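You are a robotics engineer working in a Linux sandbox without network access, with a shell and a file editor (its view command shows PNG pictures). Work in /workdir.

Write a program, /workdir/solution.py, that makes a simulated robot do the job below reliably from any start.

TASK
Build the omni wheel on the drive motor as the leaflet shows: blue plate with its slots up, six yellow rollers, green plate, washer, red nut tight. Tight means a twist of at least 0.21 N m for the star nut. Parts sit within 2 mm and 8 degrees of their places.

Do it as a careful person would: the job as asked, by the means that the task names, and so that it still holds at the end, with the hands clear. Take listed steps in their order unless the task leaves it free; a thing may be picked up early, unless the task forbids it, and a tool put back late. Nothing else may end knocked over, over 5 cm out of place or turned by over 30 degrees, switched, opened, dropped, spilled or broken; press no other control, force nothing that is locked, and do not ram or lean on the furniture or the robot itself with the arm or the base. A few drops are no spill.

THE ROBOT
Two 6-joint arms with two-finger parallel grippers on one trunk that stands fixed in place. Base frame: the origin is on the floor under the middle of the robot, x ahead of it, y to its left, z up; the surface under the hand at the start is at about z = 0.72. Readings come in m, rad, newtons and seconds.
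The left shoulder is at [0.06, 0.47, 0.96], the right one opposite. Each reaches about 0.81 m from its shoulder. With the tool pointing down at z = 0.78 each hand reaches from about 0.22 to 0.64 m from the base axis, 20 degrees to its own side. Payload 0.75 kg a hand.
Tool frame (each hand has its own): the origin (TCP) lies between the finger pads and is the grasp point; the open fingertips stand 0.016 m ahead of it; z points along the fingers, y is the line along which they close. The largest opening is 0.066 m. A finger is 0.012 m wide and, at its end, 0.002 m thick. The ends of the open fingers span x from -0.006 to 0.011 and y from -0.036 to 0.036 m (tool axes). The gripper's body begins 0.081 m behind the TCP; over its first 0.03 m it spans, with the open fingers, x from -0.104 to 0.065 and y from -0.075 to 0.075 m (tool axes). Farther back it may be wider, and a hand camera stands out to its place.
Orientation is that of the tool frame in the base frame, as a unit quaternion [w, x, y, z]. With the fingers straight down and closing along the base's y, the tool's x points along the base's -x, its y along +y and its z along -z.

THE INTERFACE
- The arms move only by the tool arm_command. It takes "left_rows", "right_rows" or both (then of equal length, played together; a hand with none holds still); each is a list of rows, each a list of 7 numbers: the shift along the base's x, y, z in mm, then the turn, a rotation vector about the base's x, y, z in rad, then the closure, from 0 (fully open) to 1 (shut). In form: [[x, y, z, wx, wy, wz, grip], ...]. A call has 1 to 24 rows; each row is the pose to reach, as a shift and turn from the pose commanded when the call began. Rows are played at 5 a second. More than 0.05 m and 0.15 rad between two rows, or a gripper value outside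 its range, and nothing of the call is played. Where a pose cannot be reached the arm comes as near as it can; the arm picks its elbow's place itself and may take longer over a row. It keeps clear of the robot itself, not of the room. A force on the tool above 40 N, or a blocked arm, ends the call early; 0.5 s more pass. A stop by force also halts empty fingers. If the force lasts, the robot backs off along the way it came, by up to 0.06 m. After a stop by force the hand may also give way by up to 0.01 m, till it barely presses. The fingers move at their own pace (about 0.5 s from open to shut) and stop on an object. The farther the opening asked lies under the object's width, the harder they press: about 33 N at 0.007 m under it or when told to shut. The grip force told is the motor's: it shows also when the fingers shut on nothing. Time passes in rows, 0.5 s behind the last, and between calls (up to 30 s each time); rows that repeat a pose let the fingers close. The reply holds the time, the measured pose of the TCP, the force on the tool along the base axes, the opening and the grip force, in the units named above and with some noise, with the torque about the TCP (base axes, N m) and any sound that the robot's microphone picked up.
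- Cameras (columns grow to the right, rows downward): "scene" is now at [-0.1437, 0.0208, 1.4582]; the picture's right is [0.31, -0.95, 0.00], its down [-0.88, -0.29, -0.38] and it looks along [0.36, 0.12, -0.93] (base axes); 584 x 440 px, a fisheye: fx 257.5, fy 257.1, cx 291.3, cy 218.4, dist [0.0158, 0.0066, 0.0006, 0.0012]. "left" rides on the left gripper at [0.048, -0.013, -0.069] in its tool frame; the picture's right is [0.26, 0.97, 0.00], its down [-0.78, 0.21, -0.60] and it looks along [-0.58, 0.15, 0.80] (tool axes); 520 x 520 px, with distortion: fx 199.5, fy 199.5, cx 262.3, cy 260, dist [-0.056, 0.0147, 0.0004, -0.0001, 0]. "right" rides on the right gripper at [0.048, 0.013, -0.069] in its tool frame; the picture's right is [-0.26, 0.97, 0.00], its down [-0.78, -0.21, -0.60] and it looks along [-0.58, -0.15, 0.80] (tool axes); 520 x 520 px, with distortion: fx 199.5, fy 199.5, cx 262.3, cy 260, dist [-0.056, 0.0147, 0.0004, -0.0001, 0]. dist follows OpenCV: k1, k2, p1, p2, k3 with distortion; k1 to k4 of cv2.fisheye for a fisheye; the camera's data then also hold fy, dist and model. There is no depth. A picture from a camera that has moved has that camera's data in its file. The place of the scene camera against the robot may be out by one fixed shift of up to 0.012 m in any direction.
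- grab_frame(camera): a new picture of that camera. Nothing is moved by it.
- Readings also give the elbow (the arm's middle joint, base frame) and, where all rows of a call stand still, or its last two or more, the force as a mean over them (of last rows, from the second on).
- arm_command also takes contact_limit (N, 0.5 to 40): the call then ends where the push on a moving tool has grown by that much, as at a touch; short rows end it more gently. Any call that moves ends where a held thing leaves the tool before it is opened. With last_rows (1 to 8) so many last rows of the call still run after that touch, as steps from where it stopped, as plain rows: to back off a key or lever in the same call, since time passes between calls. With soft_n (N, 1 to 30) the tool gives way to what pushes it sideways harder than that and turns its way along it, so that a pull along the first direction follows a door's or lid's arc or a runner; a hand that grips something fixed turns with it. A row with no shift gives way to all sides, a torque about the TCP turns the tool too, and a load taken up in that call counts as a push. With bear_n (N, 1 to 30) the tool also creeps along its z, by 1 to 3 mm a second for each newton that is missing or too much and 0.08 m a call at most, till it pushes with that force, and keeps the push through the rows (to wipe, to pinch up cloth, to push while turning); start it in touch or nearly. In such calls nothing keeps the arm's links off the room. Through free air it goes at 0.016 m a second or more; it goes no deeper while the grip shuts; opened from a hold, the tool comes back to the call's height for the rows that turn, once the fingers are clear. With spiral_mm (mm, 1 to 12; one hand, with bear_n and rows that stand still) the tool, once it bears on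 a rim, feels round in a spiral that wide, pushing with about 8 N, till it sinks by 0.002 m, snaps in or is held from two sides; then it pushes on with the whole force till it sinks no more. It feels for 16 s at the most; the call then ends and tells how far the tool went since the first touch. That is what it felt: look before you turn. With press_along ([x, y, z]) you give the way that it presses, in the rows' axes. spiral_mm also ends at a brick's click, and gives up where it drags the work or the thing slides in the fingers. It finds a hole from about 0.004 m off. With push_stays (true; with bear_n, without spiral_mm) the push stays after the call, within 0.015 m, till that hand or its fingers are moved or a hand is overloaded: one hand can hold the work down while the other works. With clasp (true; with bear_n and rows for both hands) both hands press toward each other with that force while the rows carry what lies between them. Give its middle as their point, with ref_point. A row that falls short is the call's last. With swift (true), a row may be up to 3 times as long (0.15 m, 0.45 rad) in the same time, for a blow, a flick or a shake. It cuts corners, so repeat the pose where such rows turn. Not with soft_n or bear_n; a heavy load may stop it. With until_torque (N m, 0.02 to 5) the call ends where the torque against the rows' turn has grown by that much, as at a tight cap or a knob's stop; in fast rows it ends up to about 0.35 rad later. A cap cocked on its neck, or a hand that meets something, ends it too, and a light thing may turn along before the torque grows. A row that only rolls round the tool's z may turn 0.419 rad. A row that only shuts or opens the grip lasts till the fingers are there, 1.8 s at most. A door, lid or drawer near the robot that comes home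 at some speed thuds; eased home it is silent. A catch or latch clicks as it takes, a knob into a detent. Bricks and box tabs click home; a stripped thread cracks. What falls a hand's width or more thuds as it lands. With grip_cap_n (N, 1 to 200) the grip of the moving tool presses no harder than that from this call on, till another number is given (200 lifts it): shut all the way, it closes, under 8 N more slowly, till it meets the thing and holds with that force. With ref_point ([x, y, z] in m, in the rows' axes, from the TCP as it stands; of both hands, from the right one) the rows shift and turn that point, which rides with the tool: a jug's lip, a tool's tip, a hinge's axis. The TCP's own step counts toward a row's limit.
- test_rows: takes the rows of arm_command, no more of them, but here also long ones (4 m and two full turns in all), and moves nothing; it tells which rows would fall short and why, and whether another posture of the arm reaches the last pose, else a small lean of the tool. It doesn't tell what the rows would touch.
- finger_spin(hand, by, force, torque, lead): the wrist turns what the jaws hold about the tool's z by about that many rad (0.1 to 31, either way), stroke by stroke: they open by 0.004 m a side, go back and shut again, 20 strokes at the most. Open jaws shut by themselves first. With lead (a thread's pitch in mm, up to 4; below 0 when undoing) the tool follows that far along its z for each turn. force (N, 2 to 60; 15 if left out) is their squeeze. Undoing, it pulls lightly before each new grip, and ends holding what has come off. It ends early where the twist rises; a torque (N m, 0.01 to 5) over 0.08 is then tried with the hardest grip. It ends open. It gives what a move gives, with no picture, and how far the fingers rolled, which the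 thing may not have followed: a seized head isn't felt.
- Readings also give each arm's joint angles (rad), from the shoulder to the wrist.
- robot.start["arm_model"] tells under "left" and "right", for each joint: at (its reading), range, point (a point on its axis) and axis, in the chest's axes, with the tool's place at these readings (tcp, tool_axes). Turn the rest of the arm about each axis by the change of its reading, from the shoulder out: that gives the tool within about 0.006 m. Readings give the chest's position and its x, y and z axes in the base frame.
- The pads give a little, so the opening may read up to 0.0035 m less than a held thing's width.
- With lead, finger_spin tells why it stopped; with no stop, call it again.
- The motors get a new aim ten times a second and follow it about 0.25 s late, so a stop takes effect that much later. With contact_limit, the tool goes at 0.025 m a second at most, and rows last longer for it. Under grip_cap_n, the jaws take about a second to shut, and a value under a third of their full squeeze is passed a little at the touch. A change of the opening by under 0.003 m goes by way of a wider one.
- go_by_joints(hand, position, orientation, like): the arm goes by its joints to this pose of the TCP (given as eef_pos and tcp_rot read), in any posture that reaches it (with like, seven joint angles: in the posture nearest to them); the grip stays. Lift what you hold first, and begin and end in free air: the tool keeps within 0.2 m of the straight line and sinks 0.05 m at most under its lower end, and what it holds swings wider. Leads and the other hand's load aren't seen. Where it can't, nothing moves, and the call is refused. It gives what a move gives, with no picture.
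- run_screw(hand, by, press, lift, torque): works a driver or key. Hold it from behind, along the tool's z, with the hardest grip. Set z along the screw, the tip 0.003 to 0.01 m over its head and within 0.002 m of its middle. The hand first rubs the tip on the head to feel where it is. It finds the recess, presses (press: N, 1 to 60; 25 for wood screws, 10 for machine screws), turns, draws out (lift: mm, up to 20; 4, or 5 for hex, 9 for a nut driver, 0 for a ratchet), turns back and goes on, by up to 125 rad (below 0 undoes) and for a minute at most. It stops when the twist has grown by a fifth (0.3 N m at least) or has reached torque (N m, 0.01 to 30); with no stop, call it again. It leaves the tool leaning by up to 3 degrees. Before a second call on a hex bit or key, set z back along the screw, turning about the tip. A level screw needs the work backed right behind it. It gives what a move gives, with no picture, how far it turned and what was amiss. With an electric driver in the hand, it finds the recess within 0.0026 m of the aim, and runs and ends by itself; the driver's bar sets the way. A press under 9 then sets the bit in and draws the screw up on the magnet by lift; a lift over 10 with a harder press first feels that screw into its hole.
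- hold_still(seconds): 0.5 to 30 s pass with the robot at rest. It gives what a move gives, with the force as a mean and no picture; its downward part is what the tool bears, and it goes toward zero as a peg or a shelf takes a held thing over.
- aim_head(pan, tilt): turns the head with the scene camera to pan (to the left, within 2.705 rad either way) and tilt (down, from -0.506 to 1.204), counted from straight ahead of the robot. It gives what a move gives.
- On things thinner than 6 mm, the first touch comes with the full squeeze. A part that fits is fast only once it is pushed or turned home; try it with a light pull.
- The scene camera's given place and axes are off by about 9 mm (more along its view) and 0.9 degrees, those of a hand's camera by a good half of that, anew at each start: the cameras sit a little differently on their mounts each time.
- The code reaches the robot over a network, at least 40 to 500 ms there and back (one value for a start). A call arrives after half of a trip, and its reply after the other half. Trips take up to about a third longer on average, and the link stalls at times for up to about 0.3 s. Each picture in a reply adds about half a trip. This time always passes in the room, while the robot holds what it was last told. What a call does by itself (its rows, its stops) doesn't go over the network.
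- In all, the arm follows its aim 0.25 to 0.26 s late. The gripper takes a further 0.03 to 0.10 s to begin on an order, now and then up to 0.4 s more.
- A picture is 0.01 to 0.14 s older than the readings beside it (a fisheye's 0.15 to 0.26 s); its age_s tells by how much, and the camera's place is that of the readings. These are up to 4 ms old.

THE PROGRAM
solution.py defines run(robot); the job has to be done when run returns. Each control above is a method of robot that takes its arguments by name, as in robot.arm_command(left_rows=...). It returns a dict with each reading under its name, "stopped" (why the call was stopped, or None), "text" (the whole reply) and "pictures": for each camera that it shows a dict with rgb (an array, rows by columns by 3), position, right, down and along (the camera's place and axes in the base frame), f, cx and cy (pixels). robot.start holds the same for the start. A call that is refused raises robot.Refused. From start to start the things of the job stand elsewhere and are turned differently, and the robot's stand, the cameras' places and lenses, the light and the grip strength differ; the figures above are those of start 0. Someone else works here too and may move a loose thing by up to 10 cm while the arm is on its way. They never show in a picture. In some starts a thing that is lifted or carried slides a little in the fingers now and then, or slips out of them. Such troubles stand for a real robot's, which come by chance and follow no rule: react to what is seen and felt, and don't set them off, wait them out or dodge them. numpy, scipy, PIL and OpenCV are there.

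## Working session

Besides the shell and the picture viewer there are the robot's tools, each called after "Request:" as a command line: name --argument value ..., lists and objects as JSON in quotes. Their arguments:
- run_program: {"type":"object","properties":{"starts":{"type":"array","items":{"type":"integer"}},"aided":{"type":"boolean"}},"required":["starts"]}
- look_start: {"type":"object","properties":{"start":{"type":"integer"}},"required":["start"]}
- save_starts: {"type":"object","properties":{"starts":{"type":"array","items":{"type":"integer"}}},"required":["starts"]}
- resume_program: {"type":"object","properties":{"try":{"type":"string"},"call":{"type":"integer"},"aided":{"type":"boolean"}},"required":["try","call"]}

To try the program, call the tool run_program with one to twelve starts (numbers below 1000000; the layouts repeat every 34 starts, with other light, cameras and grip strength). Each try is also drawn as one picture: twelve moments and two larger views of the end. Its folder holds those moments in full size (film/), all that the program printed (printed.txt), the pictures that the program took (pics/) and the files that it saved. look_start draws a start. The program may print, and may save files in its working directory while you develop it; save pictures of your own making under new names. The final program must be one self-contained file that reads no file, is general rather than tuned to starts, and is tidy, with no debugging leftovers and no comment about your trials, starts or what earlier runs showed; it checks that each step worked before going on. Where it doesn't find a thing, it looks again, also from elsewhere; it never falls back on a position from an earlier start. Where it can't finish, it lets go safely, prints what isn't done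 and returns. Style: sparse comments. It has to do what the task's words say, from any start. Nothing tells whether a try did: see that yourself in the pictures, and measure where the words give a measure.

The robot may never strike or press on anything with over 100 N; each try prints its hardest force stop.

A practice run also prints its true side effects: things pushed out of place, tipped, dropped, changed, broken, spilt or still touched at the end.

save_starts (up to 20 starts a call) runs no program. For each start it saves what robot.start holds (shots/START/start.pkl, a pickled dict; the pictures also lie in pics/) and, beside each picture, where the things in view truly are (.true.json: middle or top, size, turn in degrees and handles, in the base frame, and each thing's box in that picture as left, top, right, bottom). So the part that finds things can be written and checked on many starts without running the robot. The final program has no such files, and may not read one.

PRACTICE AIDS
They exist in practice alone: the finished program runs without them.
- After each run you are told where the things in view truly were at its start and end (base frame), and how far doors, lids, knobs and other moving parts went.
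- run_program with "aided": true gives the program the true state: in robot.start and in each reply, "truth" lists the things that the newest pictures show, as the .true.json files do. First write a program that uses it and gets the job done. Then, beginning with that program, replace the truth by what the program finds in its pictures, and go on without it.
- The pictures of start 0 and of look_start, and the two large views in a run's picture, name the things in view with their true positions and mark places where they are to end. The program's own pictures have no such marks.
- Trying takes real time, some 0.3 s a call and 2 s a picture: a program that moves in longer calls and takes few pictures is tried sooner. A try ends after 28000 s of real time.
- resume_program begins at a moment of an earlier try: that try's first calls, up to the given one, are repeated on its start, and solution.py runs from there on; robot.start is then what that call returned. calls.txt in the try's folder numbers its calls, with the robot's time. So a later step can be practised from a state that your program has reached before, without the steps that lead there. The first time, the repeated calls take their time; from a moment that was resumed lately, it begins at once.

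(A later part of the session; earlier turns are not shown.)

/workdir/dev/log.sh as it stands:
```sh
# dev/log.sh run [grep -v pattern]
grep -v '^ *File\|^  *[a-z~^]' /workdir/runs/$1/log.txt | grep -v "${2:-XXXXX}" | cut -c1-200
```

```bash
cd /workdir && cat src/f_parts.py src/g_room.py src/h_gauge.py
```

```text
# ---------------------------------------------------------------- the parts (sizes in mm)

# The middle of the fingers' end edges in the tool's frame, and half their length.
TIP, TIP_HALF = np.array([3.6, 0, 16.16]) * MM, 4.85 * MM
LEANS = np.array([-15, 0, 8, 16, 23, 29, 35, 40, 45]) * DEG


def finger_section(h):
    """Corners of a finger h mm above its end; y counts outward from where it grips."""
    return [[x, y, 16.16 - h] for x in (-1.24 - 0.363 * h, 8.43 + 0.198 * h) for y in (0.1 * h, 1.62 + 0.451 * h)]


def finger_pieces():
    base = [[x, y, z] for x, z in ((-20, -72), (20, -72), (-26, -55), (27.5, -55), (27.5, -48), (19.5, -38), (-21, -38))
            for y in (0.1 * (16 - z), 28)]
    return [np.array(finger_section(0) + finger_section(66)) * MM, np.array(base) * MM]


def fingers(opening):
    one = [piece + [0, opening / 2, 0] for piece in finger_pieces()]
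    return Shape(one + [piece * [1, -1, 1] for piece in one], 1.2 * MM, lambda x, y, z: z > np.where(x > 0, -8, -33))


class Grip:
    """A way to hold a part; T is the tool's pose in the part's frame.

    The fingers reach down from the height top to low, and their ends lie by ahead beyond the part's middle.
    A grip that isn't final only serves to bring the part nearer."""

    def __init__(self, yaw, lean, ahead, top, low, width, opening, final=True):
        R = facing(yaw, lean)
        tip = rz(yaw) @ [ahead * MM, 0, low * MM + TIP_HALF * abs(np.sin(lean))]
        self.T = pose(tip - R @ TIP, R)
        self.depth, self.width, self.opening, self.final = (top - low) * MM, width * MM, opening * MM, final
        self.skew = 0 if final else 5 * abs(yaw)


class Kind:
    """A kind of part. Its origin lies `rest` above what it stands on; it looks the same every `period`."""

    def __init__(self, name, colour, pieces, rest, radius, height, period, grips=(), spacing=0.8, keep=None):
        self.name, self.colour, self.period, self.grips = name, colour, period, grips
        self.shape = Shape(pieces, spacing * MM, keep, colour is None)
        self.rest, self.radius, self.height = rest * MM, radius * MM, height * MM
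        self.twins = [pose(R=rz(a)) for a in np.arange(0, 6.28, period or 15 * DEG)]
        self.turns = np.outer(np.arange(-6, 6) * period / 12 if period else [0], UP)
        tilts = [rot(flat(a) * tilt * DEG) for tilt, n in ((14, 6), (30, 9), (48, 12)) for a in np.arange(n) * 6.28 / n]
        self.tumbles = np.array([rotvec(R @ rot(turn)) for R in [np.eye(3)] + tilts for turn in self.turns[::2]])


def motor_pieces():
    shaft = np.vstack([prism(hexagon(5.95), 80.15, 104), prism(hexagon(5), 104.9, 104.9)])
    bolts = [prism(ring(3.87, 12) + at, 6.45, 10.9) for at in square(41.4)]
    return [prism(square(50), 0, 6.3), prism(square(1) * [25.7, 25.2], 6.45, 28.5),
            lathe([(17.1, 28.5), (17.1, 42)]), lathe([(18.4, 42), (18.4, 67.9)]), lathe([(13.9, 75.1), (13.9, 80)]),
            shaft, lathe([(3.8, 104.9), (3.8, 123.8), (2.8, 124.8)], 16)] + bolts


def nut_pieces():
    a = np.linspace(-0.5, 0.5, 11) * SIXTH
    side, top = (np.vstack([(r + 1.5 * np.cos(6 * a))[:, None] * np.c_[np.cos(a), np.sin(a)], [0, 0]])
                 for r in (14.8, 13.8))
    return sixfold([np.vstack([prism(side, 14.8, 24), prism(top, 25, 25)])]) + [lathe([(9.8, 0), (9.8, 15.8)], 24)]


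def washer_pieces():
    inner, outer = ring(4.6, 24), ring(12.6, 24)
    return [prism([inner[k - 1], inner[k], outer[k - 1], outer[k]], 0, 5) for k in range(24)]


MOTOR = Kind("motor", None, motor_pieces(), 0, 70, 125, None, spacing=1.2)
BLUE = Kind("blue plate", "blue", sixfold([hex_sector(6.6, 22.56, -8.85, 0), post(22.56, 11.9, 42.5, -8.85, 0)]),
            8.85, 42.5, 9, SIXTH, [Grip(90 * DEG, a, 5.5 * np.tan(a), 0, -7.3, 45.1, 56) for a in LEANS])
GREEN = Kind("green plate", "green", [prism(hexagon(22.65, SIXTH / 2), 0, 3.4), lathe([(14.4, 0), (14.4, 16)], 24)]
             + sixfold([post(22.65, 11.8, 42.5, 0, 3.4)]), 0, 42.5, 16, SIXTH,
             [Grip(yaw * DEG, a, 4 * np.tan(a), 16, 6, 29, 40) for a in LEANS for yaw in (0, 20, 40)])
ROLLER = Kind("roller", "yellow", [lathe([(10.5 - 2.3 * s * s, 11.18 * s) for s in np.linspace(-1, 1, 9)])
                                   @ ry(np.pi / 2).T], 10.5, 15.5, 21, np.pi,
              [Grip(90 * DEG, 0, 0, 10.5, 3.0, 22.4, 28)]
              + [Grip(yaw * DEG, a, 4 * np.tan(a), 10.5, -3.5, width, width + 9, False)
                 for yaw, width in ((0, 21), (-30, 23.5), (30, 23.5)) for a in LEANS[1::2]])
ROLLER.twins = [T @ pose(R=rx(a)) for T in ROLLER.twins for a in np.arange(0, 6.28, 7.5 * DEG)]
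WASHER = Kind("washer", None, washer_pieces(), 0, 12.5, 5, None,
              [Grip(0, a, np.clip(8 * a, -1.8, 1.8), 5, 0.7, 25, 35) for a in LEANS], keep=lambda x, y, z: z > 4.9)
NUT = Kind("nut", "red", nut_pieces(), 0, 16.3, 25, SIXTH,
           [Grip(0, a, 5 * np.tan(a), 25, 15, 27.5, 41) for a in LEANS]
           + [Grip(yaw * DEG, a, 4 * np.tan(a), 25, 17, 31, 41, False) for yaw in (-20, 20) for a in LEANS[-3:]])

# Heights on the motor's shaft: the blue plate's top, the washer's underside, the nut's before it is turned.
BLUE_TOP, HUB_TOP, NUT_START, PITCH = 89.8 * MM, 106.3 * MM, 119 * MM, 1.25 * MM
POCKET, AXLE_DEPTH = 34 * MM, 2.5 * MM


# ---------------------------------------------------------------- keeping clear

def lattice(xs, ys, zs, pad):
    return np.array([[x, y, z, pad] for x in xs for y in ys for z in zs]) * MM


def finger_points():
    rows = [lattice([25], [8, 26], [-51], 4)]
    for h in (0, 2, 4, 7, 10, 14, 18, 23, 29, 36, 44, 54, 66, 78):
        (x0, y0, z), *_, (x1, y1, _) = finger_section(min(h, 60))
        rows.append(lattice(np.linspace(x0, x1, 5), np.linspace(y0, y1, 2 + h // 20), [16.16 - h], 0.05 * h))
    return np.vstack(rows)


# Rows of x, y, z and a radius, in the tool's frame.
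FINGER = finger_points()
GRIPPER = np.vstack([lattice([-13, 13], np.linspace(-67, 67, 11), [-86, -103], 12),
                     lattice([-35, -55], [-13, 13], [-108, -125], 14),
                     lattice([-73, -93], [-13, 13], [-91, -115], 14),
                     lattice([35, 54], [-13, 13], [-74, -85], 14),
                     lattice([0], [0], [-135, -155, -178, -200], 42)])

LEAFLET_FACE = pose((-0.096, 0, 0), ry(0.505))
# The leaflet's stand counts from the table under its middle; wall, window sill and table count from the motor.
STAND = Shape([apply(LEAFLET_FACE, box((-3, -214, -20), (200, 214, 306)))], 1.0)
WALL = Shape([box((193, -1500, -500), (600, 1500, 1500)), box((135, -275, 270), (300, 1500, 325))], 1.0)
# The robot's own deck and the feet of its arms, with the room that it keeps around them.
DECK = Shape([box((-500, -700, 0), (198, 700, 824))]
             + [lathe([(120, 800), (120, 910)], 12) + [0.06, y, 0] for y in (-0.47, 0.47)], 1.0)
TABLE_X, TABLE_Y = (-0.205, 0.195), (-0.38, 0.54)
SLAB = Shape([box((-2000, -2000, -300), (2000, 2000, 0))], 1.0)
CRUISE = 30 * MM


class Hand:
    """The hand as bunches of small balls in the tool's frame, with a part of some kind held at pose T."""

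    def __init__(self, opening, margin=0.0, kind=None, T=None):
        one = FINGER + [0, opening / 2, 0, 0]
        sets = [GRIPPER, one, one * [1, -1, 1, 1]]
        if kind:
            load = apply(T, kind.shape.points[::len(kind.shape.points) // 70])
            sets.append(np.c_[load, np.zeros(len(load))])
        bunches = [self.bunched(balls + [0, 0, 0, margin]) for balls in sets]
        self.balls = np.concatenate(bunches)
        self.body = np.arange(len(self.balls)) < len(bunches[0])
        self.middles = self.balls[..., :3].mean(1)
        self.radii = (np.linalg.norm(self.balls[..., :3] - self.middles[:, None], axis=-1) + self.balls[..., 3]).max(1)

    def bunched(self, balls):
        if len(balls) <= 24:
            return np.resize(balls, (1, 24, 4))
        balls = balls[np.argsort(balls[:, np.ptp(balls[:, :3], axis=0).argmax()])]
        return np.concatenate([self.bunched(half) for half in np.array_split(balls, 2)])

    def clearance(self, chain, qs, obstacles):
        """How far body and forearm, and how far fingers and load stay from the obstacles at some joint angles.

        The obstacles are pairs of shape and pose; 30 mm is as good as more."""
        frames = [chain.frames(q) for q in qs]
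        tools = np.array([T for T, _, _ in frames])
        turns, places = tools[:, :3, :3].swapaxes(1, 2), tools[:, None, :3, 3]
        fore = np.linspace(*np.array([joints[2:4] for _, _, joints in frames]).swapaxes(0, 1), 8, axis=1)
        middles = np.concatenate([self.middles @ turns + places, fore], 1)
        radii, count = np.r_[self.radii, np.full(8, 0.04)], len(self.radii)
        room = np.full(middles.shape[:2], 0.03)
        for shape, T in obstacles:
            i, j = np.nonzero(((middles - T[:3, 3]) ** 2).sum(-1) < (shape.size + 0.03 + radii) ** 2)
            if len(i):
                back = inv(T)
                far = shape.depth(apply(back, middles[i, j])) - radii[j]
                near = (far < room[i, j]) & (j < count)
                if near.any():
                    balls = self.balls[j[near]]
                    X = apply(back, balls[..., :3] @ turns[i[near]] + places[i[near]])
                    far[near] = (shape.depth(X.reshape(-1, 3)).reshape(-1, 24) - balls[..., 3]).min(1)
                room[i, j] = np.minimum(room[i, j], far)
        body = np.r_[self.body, np.ones(8, bool)]
        return room[:, body].min(1), room[:, ~body].min(1), middles

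    def lowest(self, T):
        """The height of the body's lowest point, and that of the fingers'."""
        z = apply(T, self.balls[..., :3])[..., 2]
        return (z - self.balls[..., 3])[self.body].min(), z[~self.body].min()


def route(chain, q0, q1, hand, obstacles, room=0.018):
    """Joint angles to pass on a clear way from q0 to q1, or None."""
    obstacles = obstacles + [(SLAB, pose(UP * (TABLE + CRUISE)))]
    *slacks, ends = hand.clearance(chain, [q0, q1], obstacles)

    def clear(a, b):
        qs = np.linspace(a, b, 2 + int(np.abs(b - a) @ [60, 60, 40, 20, 20, 10]))
        for some in (qs[::-9], qs[1::3], qs[::3], qs[2::3]):
            if len(some):
                wide, fine, middles = hand.clearance(chain, some, obstacles)
                # Close to either end the way may be as narrow as it is there.
                away = np.linalg.norm(middles[:, None] - ends, axis=-1).max(-1)
                need = (np.minimum(np.minimum(*slacks), room) - 0.002 + 0.08 * away).min(1)
                if (np.minimum(wide, fine) < np.minimum(need, room)).any():
                    return False
        return True

    rises = (0.0, 0.025, 0.07, 0.14)
    firsts, lasts, tried = [(0.0, [q0])], [(0.0, [q1])], set()
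    for back in (None, 0.0, 0.05, 0.11, 0.2):
        # Ways out of either end, each a step longer than one before it.
        for q, found in ((q0, firsts), (q1, lasts)) if back is not None else ():
            T = chain.fk(q)
            ways = [unit((chain.shoulder - T[:3, 3]) * [1, 1, 0]), flat(np.pi), flat(-1.9)] if back else [UP]
            for d in (back * way + up * UP for up in rises[not back:] for way in ways):
                s = chain.ik(shifted(T, d))
                if chain.ease(s) > 0:
                    way = next((way for _, way in found[:1] + found[:0:-1][:4] if clear(way[-1], s)), None)
                    found += [(np.linalg.norm(d) + 0.05 * len(way), way + [s])] if way else []
        for _, i, j in sorted((a[0] + b[0], i, j) for i, a in enumerate(firsts) for j, b in enumerate(lasts)):
            a, b = firsts[i][1], lasts[j][1]
            if (i, j) not in tried and clear(a[-1], b[-1]):
                return a[1:] + b[::-1]
            tried.add((i, j))
    return None


def easiest(arm, poses, hand, obstacles, rise=0.0, most_lean=47 * DEG, bold=False):
    """The strain and the index of the least awkward of some poses of the tool, each reached from above.

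    If bold, a joint may come close to its limit and a finger may brush something, at a high strain."""
    least, brush = (0.02, 4.5 * MM) if bold else (0.08, -0.3 * MM)
    ranked = []
    for i, T in enumerate(poses):
        lean = np.arccos(np.clip(-T[2, 2], -1, 1))
        ease = arm.chain.ease(arm.true.ik(T)) if lean < most_lean else 0
        if ease > least:
            ranked.append((2 * lean ** 2, ease, i))
    best = (np.inf, None)
    for strain, ease, i in sorted(ranked, key=lambda r: r[0] + 0.35 / r[1]):
        if strain + 0.35 / ease + 0.4 >= best[0]:
            break
        body, tips = hand.lowest(poses[i])
        if tips < TABLE - 0.5 * MM:
            continue
        qs = [arm.true.ik(shifted(poses[i], s * rise * UP)) for s in ((0, 0.15, 0.45, 1) if rise else (0,))]
        ease = min(map(arm.chain.ease, qs))
        if ease < least:
            continue
        wide, fine, _ = hand.clearance(arm.true, qs, obstacles)
        # Boards and things not yet seen are lower than this.
        wide, fine = min(wide.min(), 3 * (body - TABLE - 0.017)), fine.min()
        if wide > 1 * MM and fine > -brush:
            strain += 0.012 / (wide + 0.002) + 0.002 / (max(fine, 0) + 0.001) + 6 * max(0.3 - fine / MM, 0)
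            best = min(best, (strain + 0.35 / ease, i))
    return best


# ---------------------------------------------------------------- where things truly are

class Thing:
    """A part at pose T: in the base frame, or in the tool's frame of the arm that holds it."""

    def __init__(self, kind, T):
        self.kind, self.T, self.holder = kind, T, None

    def place(self):
        return self.holder.tool() @ self.T if self.holder else self.T


class Gauge:
    """A Kalman filter over the poses of things and the errors of the arms.

    An arm's errors are its joints' offsets, its camera's mount and its stand."""

    ERRORS = np.array([12, 8, 8, 45, 30, 45] + [5, 5, 5, 7, 7, 7] + [4, 4, 2, 5, 5, 1]) * 1e-3
    WANDER = np.array([1, 1.5, 1.5, 2, 2, 2]) * 1e-3

    def __init__(self, arms):
        self.arms, self.things = list(arms), []
        self.P = np.diag(np.tile(self.ERRORS, len(self.arms)) ** 2)
        self.lens = {arm.name: arm.mount for arm in self.arms}
        self.seen_at = {arm.name: arm.q for arm in self.arms}

    def slot(self, thing):
        first = 18 * len(self.arms) + 6 * self.things.index(thing)
        return slice(first, first + 6)

    def forget(self, thing):
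        if thing in self.things:
            keep = np.delete(np.arange(len(self.P)), self.slot(thing))
            self.P = self.P[np.ix_(keep, keep)]
            self.things.remove(thing)

    def expect(self, thing, spread, along=np.zeros(3)):
        """Starts a thing afresh, with these standard deviations in mm and mrad, and one more along a line."""
        self.forget(thing)
        self.things.append(thing)
        self.P = np.pad(self.P, (0, 6))
        self.P[-6:-3, -6:-3] = np.outer(along, along)
        self.loosen(thing, spread)

    def loosen(self, thing, spread):
        self.P[self.slot(thing), self.slot(thing)] += np.diag((np.array(spread) * 1e-3) ** 2)

    def tie(self, thing, other, spread):
        """Starts a thing afresh that sits on another."""
        self.expect(thing, spread)
        J = np.eye(len(self.P))
        J[self.slot(thing), self.slot(other)] = lever(other.T[:3, 3], thing.T[:3, 3])
        self.P = J @ self.P @ J.T

    def camera(self, arm):
        return arm.tool() @ self.lens[arm.name]

    def take(self, arm, picture):
        view = View(picture)
        first = 18 * self.arms.index(arm)
        travel = np.abs(arm.q - self.seen_at[arm.name]).max()
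        self.P[first:first + 6, first:first + 6] += np.diag(self.WANDER ** 2 * min(travel, 1.0) + 1e-4 ** 2)
        self.seen_at[arm.name] = arm.q
        view.arm, view.T = arm, self.camera(arm)
        view.fingers = fingers(arm.opening)
        return view

    def predict(self, arm, thing):
        """A thing's pose in the camera's frame, and its Jacobian; no thing means the fingers."""
        tool, axes, points = arm.true.frames(arm.q)
        camera = tool @ self.lens[arm.name]
        place = thing.place() if thing else tool
        at, first = place[:3, 3], 18 * self.arms.index(arm)
        from_tool = np.kron(np.eye(2), tool[:3, :3])
        J = np.zeros((6, len(self.P)))
        J[:, first + 6:first + 12] = -lever(camera[:3, 3], at) @ from_tool
        if thing and thing.holder:
            J[:, self.slot(thing)] = from_tool
        elif thing:
            J[:, self.slot(thing)] = np.eye(6)
            J[:, first:first + 6] = -np.c_[np.cross(axes, at - points), axes].T
            J[:, first + 12:first + 18] = -lever(points[0], at)
        return inv(camera) @ place, np.kron(np.eye(2), camera[:3, :3].T) @ J

    def update(self, J, info, pull):
        gain = self.P @ J.T @ np.linalg.inv(np.eye(len(J)) + info @ J @ self.P @ J.T)
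        step = gain @ pull
        self.P -= gain @ info @ J @ self.P
        self.P = (self.P + self.P.T) / 2
        for arm, d in zip(self.arms, step[:18 * len(self.arms)].reshape(-1, 18)):
            arm.true.offset = arm.true.offset + d[:6]
            self.lens[arm.name] = nudged(self.lens[arm.name], d[6:12])
            arm.true.shoulder = arm.true.shoulder + d[12:15]
            arm.true.stand = rot(d[15:]) @ arm.true.stand
        for thing in self.things:
            thing.T = nudged(thing.T, step[self.slot(thing)])

    def level(self, thing):
        """Takes a thing that is nearly level to be level."""
        axes = thing.T[:3, :1 if thing.kind is ROLLER else 2].T
        if np.abs(axes[:, 2]).max() < 0.17:
            J = np.cross(axes, UP) @ np.eye(len(self.P))[self.slot(thing)][3:]
            self.update(J, np.eye(len(J)) / 0.015 ** 2, -axes[:, 2] / 0.015 ** 2)

    def in_the_way(self, view, thing):
        """Shapes that may hide a thing, with their poses in the camera's frame."""
        back = inv(self.camera(view.arm))
        near = [t for t in self.things if t is not thing and (
            t.holder is view.arm or np.linalg.norm(t.place()[:2, 3] - thing.place()[:2, 3]) < 0.12)]
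        return [(view.fingers, inv(self.lens[view.arm.name]))] + [(t.kind.shape, back @ t.place()) for t in near]

    def in_sight(self, view, thing, margin=40):
        """The share of a thing's outline that nothing known hides."""
        T, shape = self.predict(view.arm, thing)[0], thing.kind.shape
        if T[2, 3] < 0.02 or np.linalg.norm(T[:3, 3]) > 0.34 - margin * MM or not view.inside(view.project(T[:3, 3]), margin):
            return 0.0
        return len(outline(view, shape, T, self.in_the_way(view, thing))[0]) / max(len(outline(view, shape, T)[0]), 1)

    def match(self, view, thing, turns=np.zeros((1, 3))):
        """Fits a thing, or the fingers, around where it is expected, without taking the result in.

        turns are the rotations by which the thing may differ from that."""
        T, J = self.predict(view.arm, thing)
        far = np.linalg.norm(T[:3, 3])
        shape, colour = (thing.kind.shape, thing.kind.colour) if thing else (view.fingers, None)
        others = self.in_the_way(view, thing) if thing else ()
        # What no picture tells better: the edges' bias, above all along the line of sight.
        bias = max(0.004, 0.35 * far / view.f[0] / shape.size)
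        floor = np.diag([(0.0006 * far) ** 2] * 3 + [(0.7 * bias) ** 2] * 3)
        floor[:3, :3] += bias ** 2 * np.outer(T[:3, 3], T[:3, 3])
        spread = J @ self.P @ J.T + floor
        across = np.eye(3) - np.outer(T[:3, 3], T[:3, 3]) / far ** 2
        blur = np.sqrt(np.linalg.eigvalsh(across @ spread[:3, :3] @ across)[-1]) * view.f[0] / far
        starts, spans = [(T, T)], (3, 2, 2)
        if thing is None and blur > 1:
            starts, spans = [(start, T) for start in shift_dark_shape(view, shape, T)], (4, 3, 3, 2, 2)
        elif blur > 1 or len(turns) > 1:
            turned = [nudged(T, np.r_[0, 0, 0, turn @ view.T[:3, :3]]) for turn in turns]
            # An arm whose errors aren't known yet may see the motor askew.
            skews = np.zeros((1, 3))
            if thing.kind is MOTOR and blur > 3:
                skews = 1.2 * (np.indices((3, 3, 3)).reshape(3, -1).T - 1) @ np.linalg.cholesky(spread[3:, 3:]).T
            tries = [(*slide_outline(view, shape, nudged(t, np.r_[0, 0, 0, skew]), colour, others, min(3 * blur + 1, 45)), t)
                     for t in turned for skew in skews]
            starts = [t[1:] for t in sorted(tries, key=lambda t: -t[0])[:3 + len(tries) // 14]]
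            spans = (5, 4, 3, 2, 2)
        firm = np.linalg.inv(spread)
        fit, centre = max(((fit_shape(view, shape, start, colour, others, (centre, firm), spans), centre)
                           for start, centre in starts), key=lambda f: f[0].share * min(f[0].count, 10))
        d = gap(centre, fit.T)
        soften = np.linalg.inv(np.eye(6) + fit.info @ floor)
        fit.J, fit.turn, fit.odd = J, np.linalg.solve(T, centre), d @ firm @ d
        fit.info, fit.pull = soften @ fit.info, soften @ (fit.info + firm) @ d
        L("fit", view, thing, fit, d, blur)
        if fit.count < 7 or fit.odd > 40:
            fit.share = 0.0
        return fit

    def accept(self, view, thing, fit):
        if thing:
            thing.T = thing.T @ fit.turn
        self.update(fit.J, fit.info, fit.pull)
        view.T = self.camera(view.arm)

    def measure(self, view, thing, share=0.55, turns=np.zeros((1, 3))):
        """Looks for a thing where it is expected; says whether it was found there."""
        fit = self.match(view, thing, turns)
        if fit.share >= share:
            self.accept(view, thing, fit)
        return fit.share >= share

    def find_fingers(self, views, share):
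        """Takes in where a camera sees its own fingers, from the picture that shows them best."""
        fit, view = max(((self.match(view, None), view) for view in views), key=lambda f: f[0].share)
        if fit.share >= share:
            self.accept(view, None, fit)
        return fit.share >= share

    def track(self, view, thing):
        """The same for a thing that may have shifted."""
        self.loosen(thing, [0.3, 0.3, 0.3, 10, 10, 10])
        fit, steady = self.match(view, thing), self.P.copy()
        if fit.share < 0.8:
            self.loosen(thing, [4, 4, 4, 120, 120, 120])
            pivots = np.outer(np.arange(-3, 4) * 0.2, view.arm.tool()[:3, 1])
            moved = self.match(view, thing, pivots if thing.holder else thing.kind.turns)
            if moved.share > max(fit.share + 0.17, 0.62):
                self.accept(view, thing, moved)
                return True
            self.P = steady
        if fit.share > 0.45:
            self.accept(view, thing, fit)
        return fit.share > 0.45
```

```bash
cd /workdir && sed -n 322,334p src/k_job.py; cat src/b_view.py src/i_scene.py
```

```text
    def choose(self, things, seats):
        """The arm, thing, grip and seat to go on with."""
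        kind = things[0].kind
        best = np.full((len(things), len(seats)), 1e3)
        ways = {}
        for arm in self.arms:
            for grip in kind.grips:
                take = [self.taking(arm, t, grip)[0] + self.dislike(arm, grip, t.T[:3, 3]) for t in things]
                if min(take) == np.inf:
                    continue
                put = [self.placing(arm, seat, grip, grip.T)[0] if grip.final else np.inf for seat in seats]
                strain = np.add.outer(take, np.minimum(put, RELAY)) + 0.3 * (arm is not self.active)
# ---------------------------------------------------------------- pictures

# Hue and its half width in degrees, and the saturation at which a pixel begins to count and counts in full.
HUES = {"blue": (216, 18, 0.22, 0.38), "green": (142, 26, 0.15, 0.30),
        "red": (350, 22, 0.20, 0.38), "yellow": (51, 20, 0.42, 0.58)}


class View:
    """One picture with its lens; T is the camera's pose."""

    def __init__(self, pic):
        self.rgb = np.asarray(pic["rgb"], np.float32)
        u, _, v = np.linalg.svd(np.array([pic["right"], pic["down"], pic["along"]], float).T)
        self.T = pose(pic["position"], u @ v)
        self.f = np.array([pic["f"], pic.get("fy", pic["f"])])
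        self.c = np.array([pic["cx"], pic["cy"]])
        self.k = np.r_[pic.get("dist", []), np.zeros(5)]
        self.fisheye = pic.get("model") == "fisheye"
        self.size = np.array(self.rgb.shape[1::-1])
        self.maps = {}

    def _bend(self, r2):
        k = self.k
        if self.fisheye:
            return 1 + r2 * (k[0] + r2 * (k[1] + r2 * (k[2] + r2 * k[3])))
        return 1 + r2 * (k[0] + r2 * (k[1] + r2 * k[4]))

    def _skew(self, a):
        x, y, k = a[..., 0], a[..., 1], self.k
        r2 = x * x + y * y
        return np.stack([2 * k[2] * x * y + k[3] * (r2 + 2 * x * x),
                         k[2] * (r2 + 2 * y * y) + 2 * k[3] * x * y], -1)

    def project(self, X):
        """Pixels of points given in the camera's frame."""
        if self.fisheye:
            r = np.maximum(np.hypot(X[..., 0], X[..., 1]), 1e-9)
            t = np.arctan2(r, X[..., 2])
            a = X[..., :2] * (t * self._bend(t * t) / r)[..., None]
        else:
            a = np.clip(X[..., :2] / np.maximum(X[..., 2:], 1e-4), -4, 4)
            a = a * self._bend((a * a).sum(-1))[..., None] + self._skew(a)
        return a * self.f + self.c

    def rays(self, uv):
        d = (np.asarray(uv, float) - self.c) / self.f
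        a = d
        for _ in range(12):
            a = (d if self.fisheye else d - self._skew(a)) / self._bend((a * a).sum(-1))[..., None]
        if self.fisheye:
            t = np.maximum(np.linalg.norm(a, axis=-1, keepdims=True), 1e-9)
            return np.concatenate([a * np.sin(t) / t, np.cos(t)], -1)
        return unit(np.concatenate([a, np.ones_like(a[..., :1])], -1))

    def pixels(self, X):
        return self.project(apply(inv(self.T), X))

    def on_level(self, uv, z):
        r = self.rays(uv) @ self.T[:3, :3].T
        return self.T[:3, 3] + r * ((z - self.T[2, 3]) / np.minimum(r[..., 2], -1e-3))[..., None]

    def inside(self, uv, margin=3):
        return ((uv > margin) & (uv < self.size - 1 - margin)).all(-1)

    def sample(self, image, uv):
        shape = uv.shape[:-1]
        if uv.size == 0:
            return np.zeros(shape + image.shape[2:], np.float32)
        m = uv.reshape(shape[0], -1, 2).astype(np.float32)
        out = cv2.remap(image, m, None, cv2.INTER_LINEAR, borderMode=cv2.BORDER_REPLICATE)
        return out.reshape(shape + image.shape[2:])

    def colour(self, name):
        """How much each pixel looks like the plastic of that colour, 0 to 1."""
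        if name not in self.maps:
            rgb = cv2.GaussianBlur(self.balanced(), (0, 0), 0.6)
            middle, width, pale, full = HUES[name]
            off = wrap(cv2.cvtColor(rgb, cv2.COLOR_RGB2HSV)[..., 0] - middle, 360)
            strength = (rgb.max(-1) - rgb.min(-1)) / (rgb.max(-1) + 12)
            if name == "yellow":
                # Wood is more orange and paler.
                strength = strength + 0.012 * np.minimum(off + 11, 15)
            self.maps[name] = (ramp(np.abs(off), width + 8, width) * ramp(strength, pale, full)).astype(np.float32)
        return self.maps[name]

    def slopes(self):
        """Gradients of the brightness, relative to it."""
        if "slopes" not in self.maps:
            grey = cv2.GaussianBlur(np.log(self.rgb.mean(-1) + 30), (0, 0), 0.9)
            self.maps["slopes"] = np.dstack(np.gradient(grey)[::-1])
        return self.maps["slopes"]

    def balanced(self):
        """The picture with the colour cast taken out, going by its greyish parts."""
        if "balanced" not in self.maps:
            px = self.rgb[::4, ::4].reshape(-1, 3)
            top, low = px.max(1), px.min(1)
            grey = px[(top > 50) & (top < 245) & (top - low < 0.33 * top)]
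            cast = np.median(grey / grey.mean(1, keepdims=True), 0) if len(grey) > 200 else np.ones(3)
            self.maps["balanced"] = self.rgb / cast.astype(np.float32)
        return self.maps["balanced"]


def ramp(v, zero, one):
    return np.clip((v - zero) / (one - zero), 0, 1)


# ---------------------------------------------------------------- finding things

LEAFLET = Shape([box((0, -210, 0), (1, 210, 300))], 4 * MM, creases=True)
# Coloured drawings on the leaflet: mm to the right of its middle, and up from its lower edge.
DRAWINGS = {"blue": [(-49, 216), (-18, 254)],
            "yellow": [(87, 254), (-194, 26), (-111, 26), (177, 60), (117, 60)],
            "green": [(152, 218), (186, 251), (-153, 22), (48, 95)],
            "red": [(-16, 123), (-51, 91), (48, 113), (147, 60)]}
BESIDE_LEAFLET = np.array([-0.087, -0.288, 0])


def find_leaflet(view):
    """The pose on the table under the leaflet's middle, and a score for it from 0 to 1."""
    spots = [(cv2.GaussianBlur(cv2.dilate(view.colour(name), np.ones((3, 3))), (0, 0), 1.5),
              apply(LEAFLET_FACE, np.array([(0, -u, v) for u, v in at]) * MM)) for name, at in DRAWINGS.items()]
    feet = np.stack(np.meshgrid(np.arange(0.3, 0.85, 0.008), np.arange(-0.5, 0.9, 0.008), [TABLE]), -1).reshape(-1, 1, 3)
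    best = (0.0, None)
    for yaw in np.arange(-12, 13, 3) * DEG:
        score = sum(np.sqrt(view.sample(image, view.pixels(feet + at @ rz(yaw).T))).mean(1) for image, at in spots) / 4
        best = max(best, (score.max(), pose(feet[score.argmax(), 0], rz(yaw))), key=lambda b: b[0])
    score, leaflet = best
    if leaflet is None:
        return None, 0.0
    T = inv(view.T) @ leaflet @ LEAFLET_FACE
    back = np.kron(np.eye(2), view.T[:3, :3].T)
    firm = back @ np.diag(np.array([0.03, 0.02, 0.02, 0.012, 0.012, 0.05]) ** -2) @ back.T
    leaflet = view.T @ fit_shape(view, LEAFLET, T, None, (), (T, firm), (5, 4, 3, 2, 2)).T @ inv(LEAFLET_FACE)
    return pose(leaflet[:3, 3], rz(heading(leaflet[:3, 0]))), score


def place_leaflet(views, T):
    """Shifts and turns the leaflet on the table till its edges lie on those in the hands' pictures."""
    corners = np.array([(0, -210, 300), (0, -210, 0), (0, 210, 0), (0, 210, 300)]) * MM
    rim = np.vstack([np.linspace(a, b, 32)[1:-1] for a, b in zip(corners, corners[1:])])
    outward = np.repeat([[0, -1, 0], [0, 0, -1], [0, 1, 0]], 30, 0)
    for step, count in ((3 * MM, 9), (1 * MM, 3)):
        X = apply(LEAFLET_FACE, rim + outward * np.array([-1.8, -0.6, 0.6, 1.8])[:, None, None] * max(step, 2 * MM))
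        shifts = np.mgrid[-count:count + 1, -count:count + 1, 0:1].reshape(3, -1).T * step
        tries = []
        for a in np.arange(-count, count + 1) * step / 0.24:
            turned, score = T @ pose(R=rz(a)), 0
            for view in views:
                P = apply(inv(view.T), apply(turned, X) + shifts[:, None, None])
                uv = view.project(P)
                c = np.log(view.sample(view.rgb, uv) + 20)
                seen = (view.inside(uv) & (P[..., 2] > 0.03) & (c.mean(-1) > np.log(60))).all(1)
                inner, outer = c[:, :2], c[:, 2:]
                rise = np.linalg.norm((inner - outer).mean(1), axis=-1) - np.linalg.norm(np.ptp(inner, axis=1), axis=-1)
                score = score + (np.clip(rise, 0, 0.2) * seen).sum(1)
            tries.append((score.max(), shifted(turned, shifts[score.argmax()])))
        T = max(tries, key=lambda t: t[0])[1]
    return T


def find_motor(view, leaflet):
    """The motor's place in the head's picture."""
    near = apply(leaflet, BESIDE_LEAFLET)
    _, T = max((slide_outline(view, MOTOR.shape, inv(view.T) @ pose(near, rz(a * DEG)), None, (), 16)
                for a in range(-8, 9, 4)), key=lambda t: t[0])
    return view.on_level(view.pixels(apply(view.T @ T, 0.03 * UP)), TABLE + 0.03) - 0.03 * UP


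def on_table(room, X, margin=0.0):
    x, y = np.moveaxis(apply(inv(room), X)[..., :2], -1, 0)
    return (x > TABLE_X[0] + margin) & (x < TABLE_X[1] - margin) & (y > TABLE_Y[0] + margin) & (y < TABLE_Y[1] - margin)


def bare_table(view, room):
    """Points on the table, and how far each lies from anything else that the picture shows."""
    step = 4 * MM
    x, y = np.meshgrid(np.arange(*TABLE_X, step), np.arange(*TABLE_Y, step))
    X = apply(room, np.dstack([x, y, 0 * x]))
    c = np.log(view.sample(view.rgb, view.pixels(X)) + 15)
    c -= np.median(c, (0, 1))
    light = c.mean(-1)
    bare = (np.ptp(c, axis=-1) < 0.17) & (np.abs(light) < 0.6) & (np.hypot(*np.gradient(light)) < 0.06)
    return X.reshape(-1, 3), step * ndimage.distance_transform_edt(np.pad(bare, 1))[1:-1, 1:-1].ravel()


def sightings(view, kind, room, hidden, strength=0.45):
    """Middles of the patches of a part's colour that lie on the table, the most like it first.

    hidden holds shapes and their poses in the base frame, where patches don't count."""
    level = TABLE + kind.height / 2 + 0.004
    image = view.colour(kind.colour)
    v, u = np.nonzero(image > strength)
    rays = view.rays(np.c_[u, v])
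    X = view.on_level(np.c_[u, v], level)
    ok = on_table(room, X, -0.03)
    for shape, T in hidden:
        far = shape.reach_from_camera(inv(view.T) @ T, rays[ok])
        ok[ok] = far > np.linalg.norm(X[ok] - view.T[:3, 3], axis=1) + 0.004
    mask = np.zeros(image.shape, np.uint8)
    mask[v[ok], u[ok]] = 1
    labels = ndimage.label(cv2.dilate(mask, np.ones((3, 3))))[0][v[ok], u[ok]]
    X, found = X[ok], []
    # Each pixel's share of the area as seen from the front.
    area = ((X - view.T[:3, 3]) ** 2).sum(1) / view.f.prod() * (1 if view.fisheye else rays[ok, 2] ** 3)
    whole = min(1.7 * kind.radius ** 2, 2600 * MM ** 2)
    for label in np.unique(labels):
        points, size = X[labels == label], area[labels == label].sum() / whole
        if size < 0.15:
            continue
        count = int(np.clip(round(size + 0.1), 1, 6)) if kind is ROLLER else 1
        along = np.linalg.svd(points - points.mean(0), full_matrices=False)[2][0]
        for part in np.array_split(points[np.argsort(points @ along)], count):
            found.append((abs(np.log(size / count)), part.mean(0)))
    return [p for _, p in sorted(found, key=lambda f: f[0])]


def washer_sightings(view, room):
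    """Places on the table where the picture shows a ring of the washer's size, the clearest first."""
    step, found = 0.8 * MM, []
    g = np.arange(-0.16, 0.16, step)
    x, y = np.meshgrid(g[200 - 22:200 + 23], g[200 - 22:200 + 23])
    r = np.hypot(x, y)
    rings = [np.exp(-0.5 * ((r - radius) / (0.6 * MM)) ** 2) for radius in (WASHER.radius, 4.6 * MM)]
    rings = [(w / w.sum() * np.exp(-2j * np.arctan2(y, x))).astype(np.complex64) for w in rings]
    for level in TABLE + np.array([5, 15, 24]) * MM:
        X = view.on_level(view.size * [0.5, 0.38], level) + np.dstack([*np.meshgrid(g, g), np.zeros((len(g),) * 2)])
        uv = view.pixels(X)
        image = cv2.GaussianBlur(np.log(view.sample(view.rgb, uv) + 30), (0, 0), 0.9)
        dy, dx = np.gradient(image, axis=(0, 1))
        # Edge directions doubled, so that dark on light counts as light on dark does.
        edges = ((dx + 1j * dy) ** 2).sum(-1)
        edges = (edges / (np.abs(edges) + 0.04 ** 2)).astype(np.complex64)
        outer, inner = (cv2.filter2D(edges.real, -1, w.real) - cv2.filter2D(edges.imag, -1, w.imag) for w in rings)
        plastic = cv2.filter2D(view.sample(sum(map(view.colour, HUES)), uv), -1, (r < 0.011) / (r < 0.011).sum())
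        score = np.minimum(outer, inner) * view.inside(uv, 10) * on_table(room, X) * (plastic < 0.3)
        peaks = np.argwhere((score == ndimage.maximum_filter(score, 25)) & (score > 0.2))
        found += [(score[i, j] + outer[i, j], X[i, j] - WASHER.height / 2 * UP) for i, j in peaks]
    return [p for _, p in sorted(found, key=lambda f: -f[0])[:4]]
```

```bash
cd /workdir && sh dev/log.sh 020_start23 "checkpoint" | awk '$1>=36 && $1<=60' | cut -c1-230
```

```text
  36   116   slide [0.0, -0.7, -4.4] extra [1.1, 0.6, 0.5] err [-0.4, -0.2, -0.9] | q-pred [0.0, 2.2, -0.3, -0.5, 0.2, -0.6] pred [0, 9, 0, -3, -6, 2]
  36   116 landed [0.4, 0.2, 0.9, -0.1, 0.3, -0.2]
  37   117   slide [0.4, 0.2, -1.1] extra [1.7, -0.8, -0.1] err [-0.0, 0.2, -0.2] | q-pred [1.2, 1.4, -1.0, -2.4, 1.0, 1.8] pred [-1, 3, -1, -1, -3, 0]
  38   118 closed 0.0448 28.5
  39   120   follow r err [1.0, -1.4, -3.5, -0.6, -0.1, 0.0] half [2.7, 9.4, 8.1, 1.0, 0.6, 3.5] bend 1.38
  40      fit#40 blue plate pic 40 share 0.74 n 122 odd 0 blur 2.2 d [0.0, 0.1, -0.2, 0.1, -0.0, 0.4]
  40      fit#41 blue plate pic 40 share 0.73 n 122 odd 0 blur 8.7 d [0.0, 0.1, -0.2, 0.1, -0.0, 0.4]
  40   120 held [-0.1, 0.0, -0.4, 0.2, 0.4, 0.3] blue plate@[346.8, -115.9, 776.0] yaw -3.2 tilt 0.7 | err [-9.2, -3.9, -1.0] yaw 1.8 tilt 0
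  41   126   follow r err [-4.0, 2.6, -0.5, -0.2, -0.1, 0.3] half [2.7, 9.4, 8.1, 1.0, 0.6, 3.5] bend 0.64
  42      fit#42 blue plate pic 42 share 0.79 n 132 odd 1 blur 0.7 d [-0.1, 0.0, -0.2, -0.3, 0.4, 0.2]
  42      fit#43 blue plate pic 42 share 0.79 n 131 odd 0 blur 8.5 d [-0.1, 0.0, -0.2, -0.3, 0.5, 0.3]
  42   126 held [0.1, -0.1, -0.5, -0.1, 0.0, 0.2] blue plate@[440.5, 66.7, 858.6] yaw 92.6 tilt 0.2 | err [-8.5, -2.3, 0.6] yaw 1.6 tilt 1
  42      fit#44 motor pic 42 share 0.85 n 316 odd 5 blur 2.0 d [0.3, -0.4, -1.6, 0.1, -0.3, 0.5]
  43   129   follow r err [0.1, 0.4, 3.9, 0.3, -0.1, 0.0] half [4.6, 9.4, 8.2, 1.1, 0.6, 3.4] bend 0.65
  44   131   slide [-0.2, -0.6, -10.0] extra [0.0, 0.2, -0.0] err [-0.4, 1.1, 9.7] | q-pred [0.2, -16.6, 3.0, 5.0, 2.7, 1.3] pred [0, 8, 18, 1, -26, -4]
  44   131 trouble the arm is held up
  47   134   follow r err [-0.7, -1.4, -9.3, -0.4, 0.5, -0.1] half [4.5, 9.5, 8.2, 1.1, 0.7, 3.4] bend 0.66
  48   135   follow r err [-1.4, -1.3, -5.0, -0.3, 0.5, -0.0] half [4.5, 9.5, 8.2, 1.1, 0.7, 3.4] bend 0.64
  49      fit#45 blue plate pic 49 share 0.75 n 125 odd 0 blur 0.7 d [0.0, 0.0, -0.1, 0.0, -0.0, -0.0]
  49      fit#46 blue plate pic 49 share 0.75 n 125 odd 0 blur 8.5 d [0.0, 0.1, -0.1, 0.0, -0.0, -0.0]
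  49   135 held [0.0, -0.1, -0.6, -0.1, 0.0, 0.2] blue plate@[442.7, 62.6, 854.2] yaw 91.8 tilt 0.8 | err [-8.3, -1.4, 0.2] yaw 1.8 tilt 2
  49      fit#47 motor pic 49 share 0.82 n 304 odd 2 blur 0.2 d [0.3, 0.2, -0.2, -0.0, -0.0, 0.1]
  50   138   follow r err [0.3, 0.4, 4.2, 0.1, -0.2, 0.1] half [4.5, 10.8, 8.8, 1.1, 0.7, 3.3] bend 0.64
  51   139   slide [-0.4, -0.5, -10.2] extra [0.0, 0.1, -0.2] err [0.1, 1.2, 10.0] | q-pred [0.9, -13.1, -5.8, -1.1, 10.1, 4.1] pred [0, 8, 20, 3, -28, -5]
  51   139 trouble the arm is held up
  54   143   follow r err [-0.6, 0.6, -5.7, -0.1, 0.1, 0.1] half [4.5, 12.9, 8.4, 1.3, 0.7, 3.1] bend 0.63
  55      fit#48 blue plate pic 55 share 0.76 n 127 odd 0 blur 0.7 d [0.0, 0.0, -0.0, 0.4, -0.0, -0.0]
  55      fit#49 blue plate pic 55 share 0.75 n 125 odd 0 blur 8.5 d [0.0, 0.0, -0.0, 0.4, -0.1, -0.1]
  55   143 held [-0.0, -0.1, -0.6, -0.1, 0.4, 0.2] blue plate@[443.5, 64.5, 853.5] yaw 92.0 tilt 0.6 | err [-8.5, -2.5, 0.5] yaw 2.0 tilt 2
  55      fit#50 motor pic 55 share 0.80 n 280 odd 4 blur 0.2 d [-0.2, -0.0, -0.4, 0.1, -0.1, 0.0]
  56   145   follow r err [0.7, 0.2, 4.4, 0.2, -0.1, -0.1] half [4.6, 13.5, 8.4, 1.3, 1.2, 3.2] bend 0.65
  57   147   slide [-0.8, -0.3, -10.4] extra [0.6, -0.2, -0.1] err [0.0, 1.0, 9.8] | q-pred [0.1, -16.3, 2.3, 5.2, 2.3, -0.8] pred [0, 8, 21, 4, -28, -6]
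  57   147 trouble the arm is held up
  58   148 stopover 5.757263141094208 2 [ 0.4968 -0.2467  0.7288]
  60   154   follow r err [0.8, -3.0, -0.4, -0.0, 0.1, -0.1] half [4.6, 14.8, 8.5, 1.3, 1.5, 3.3] bend 1.48
```

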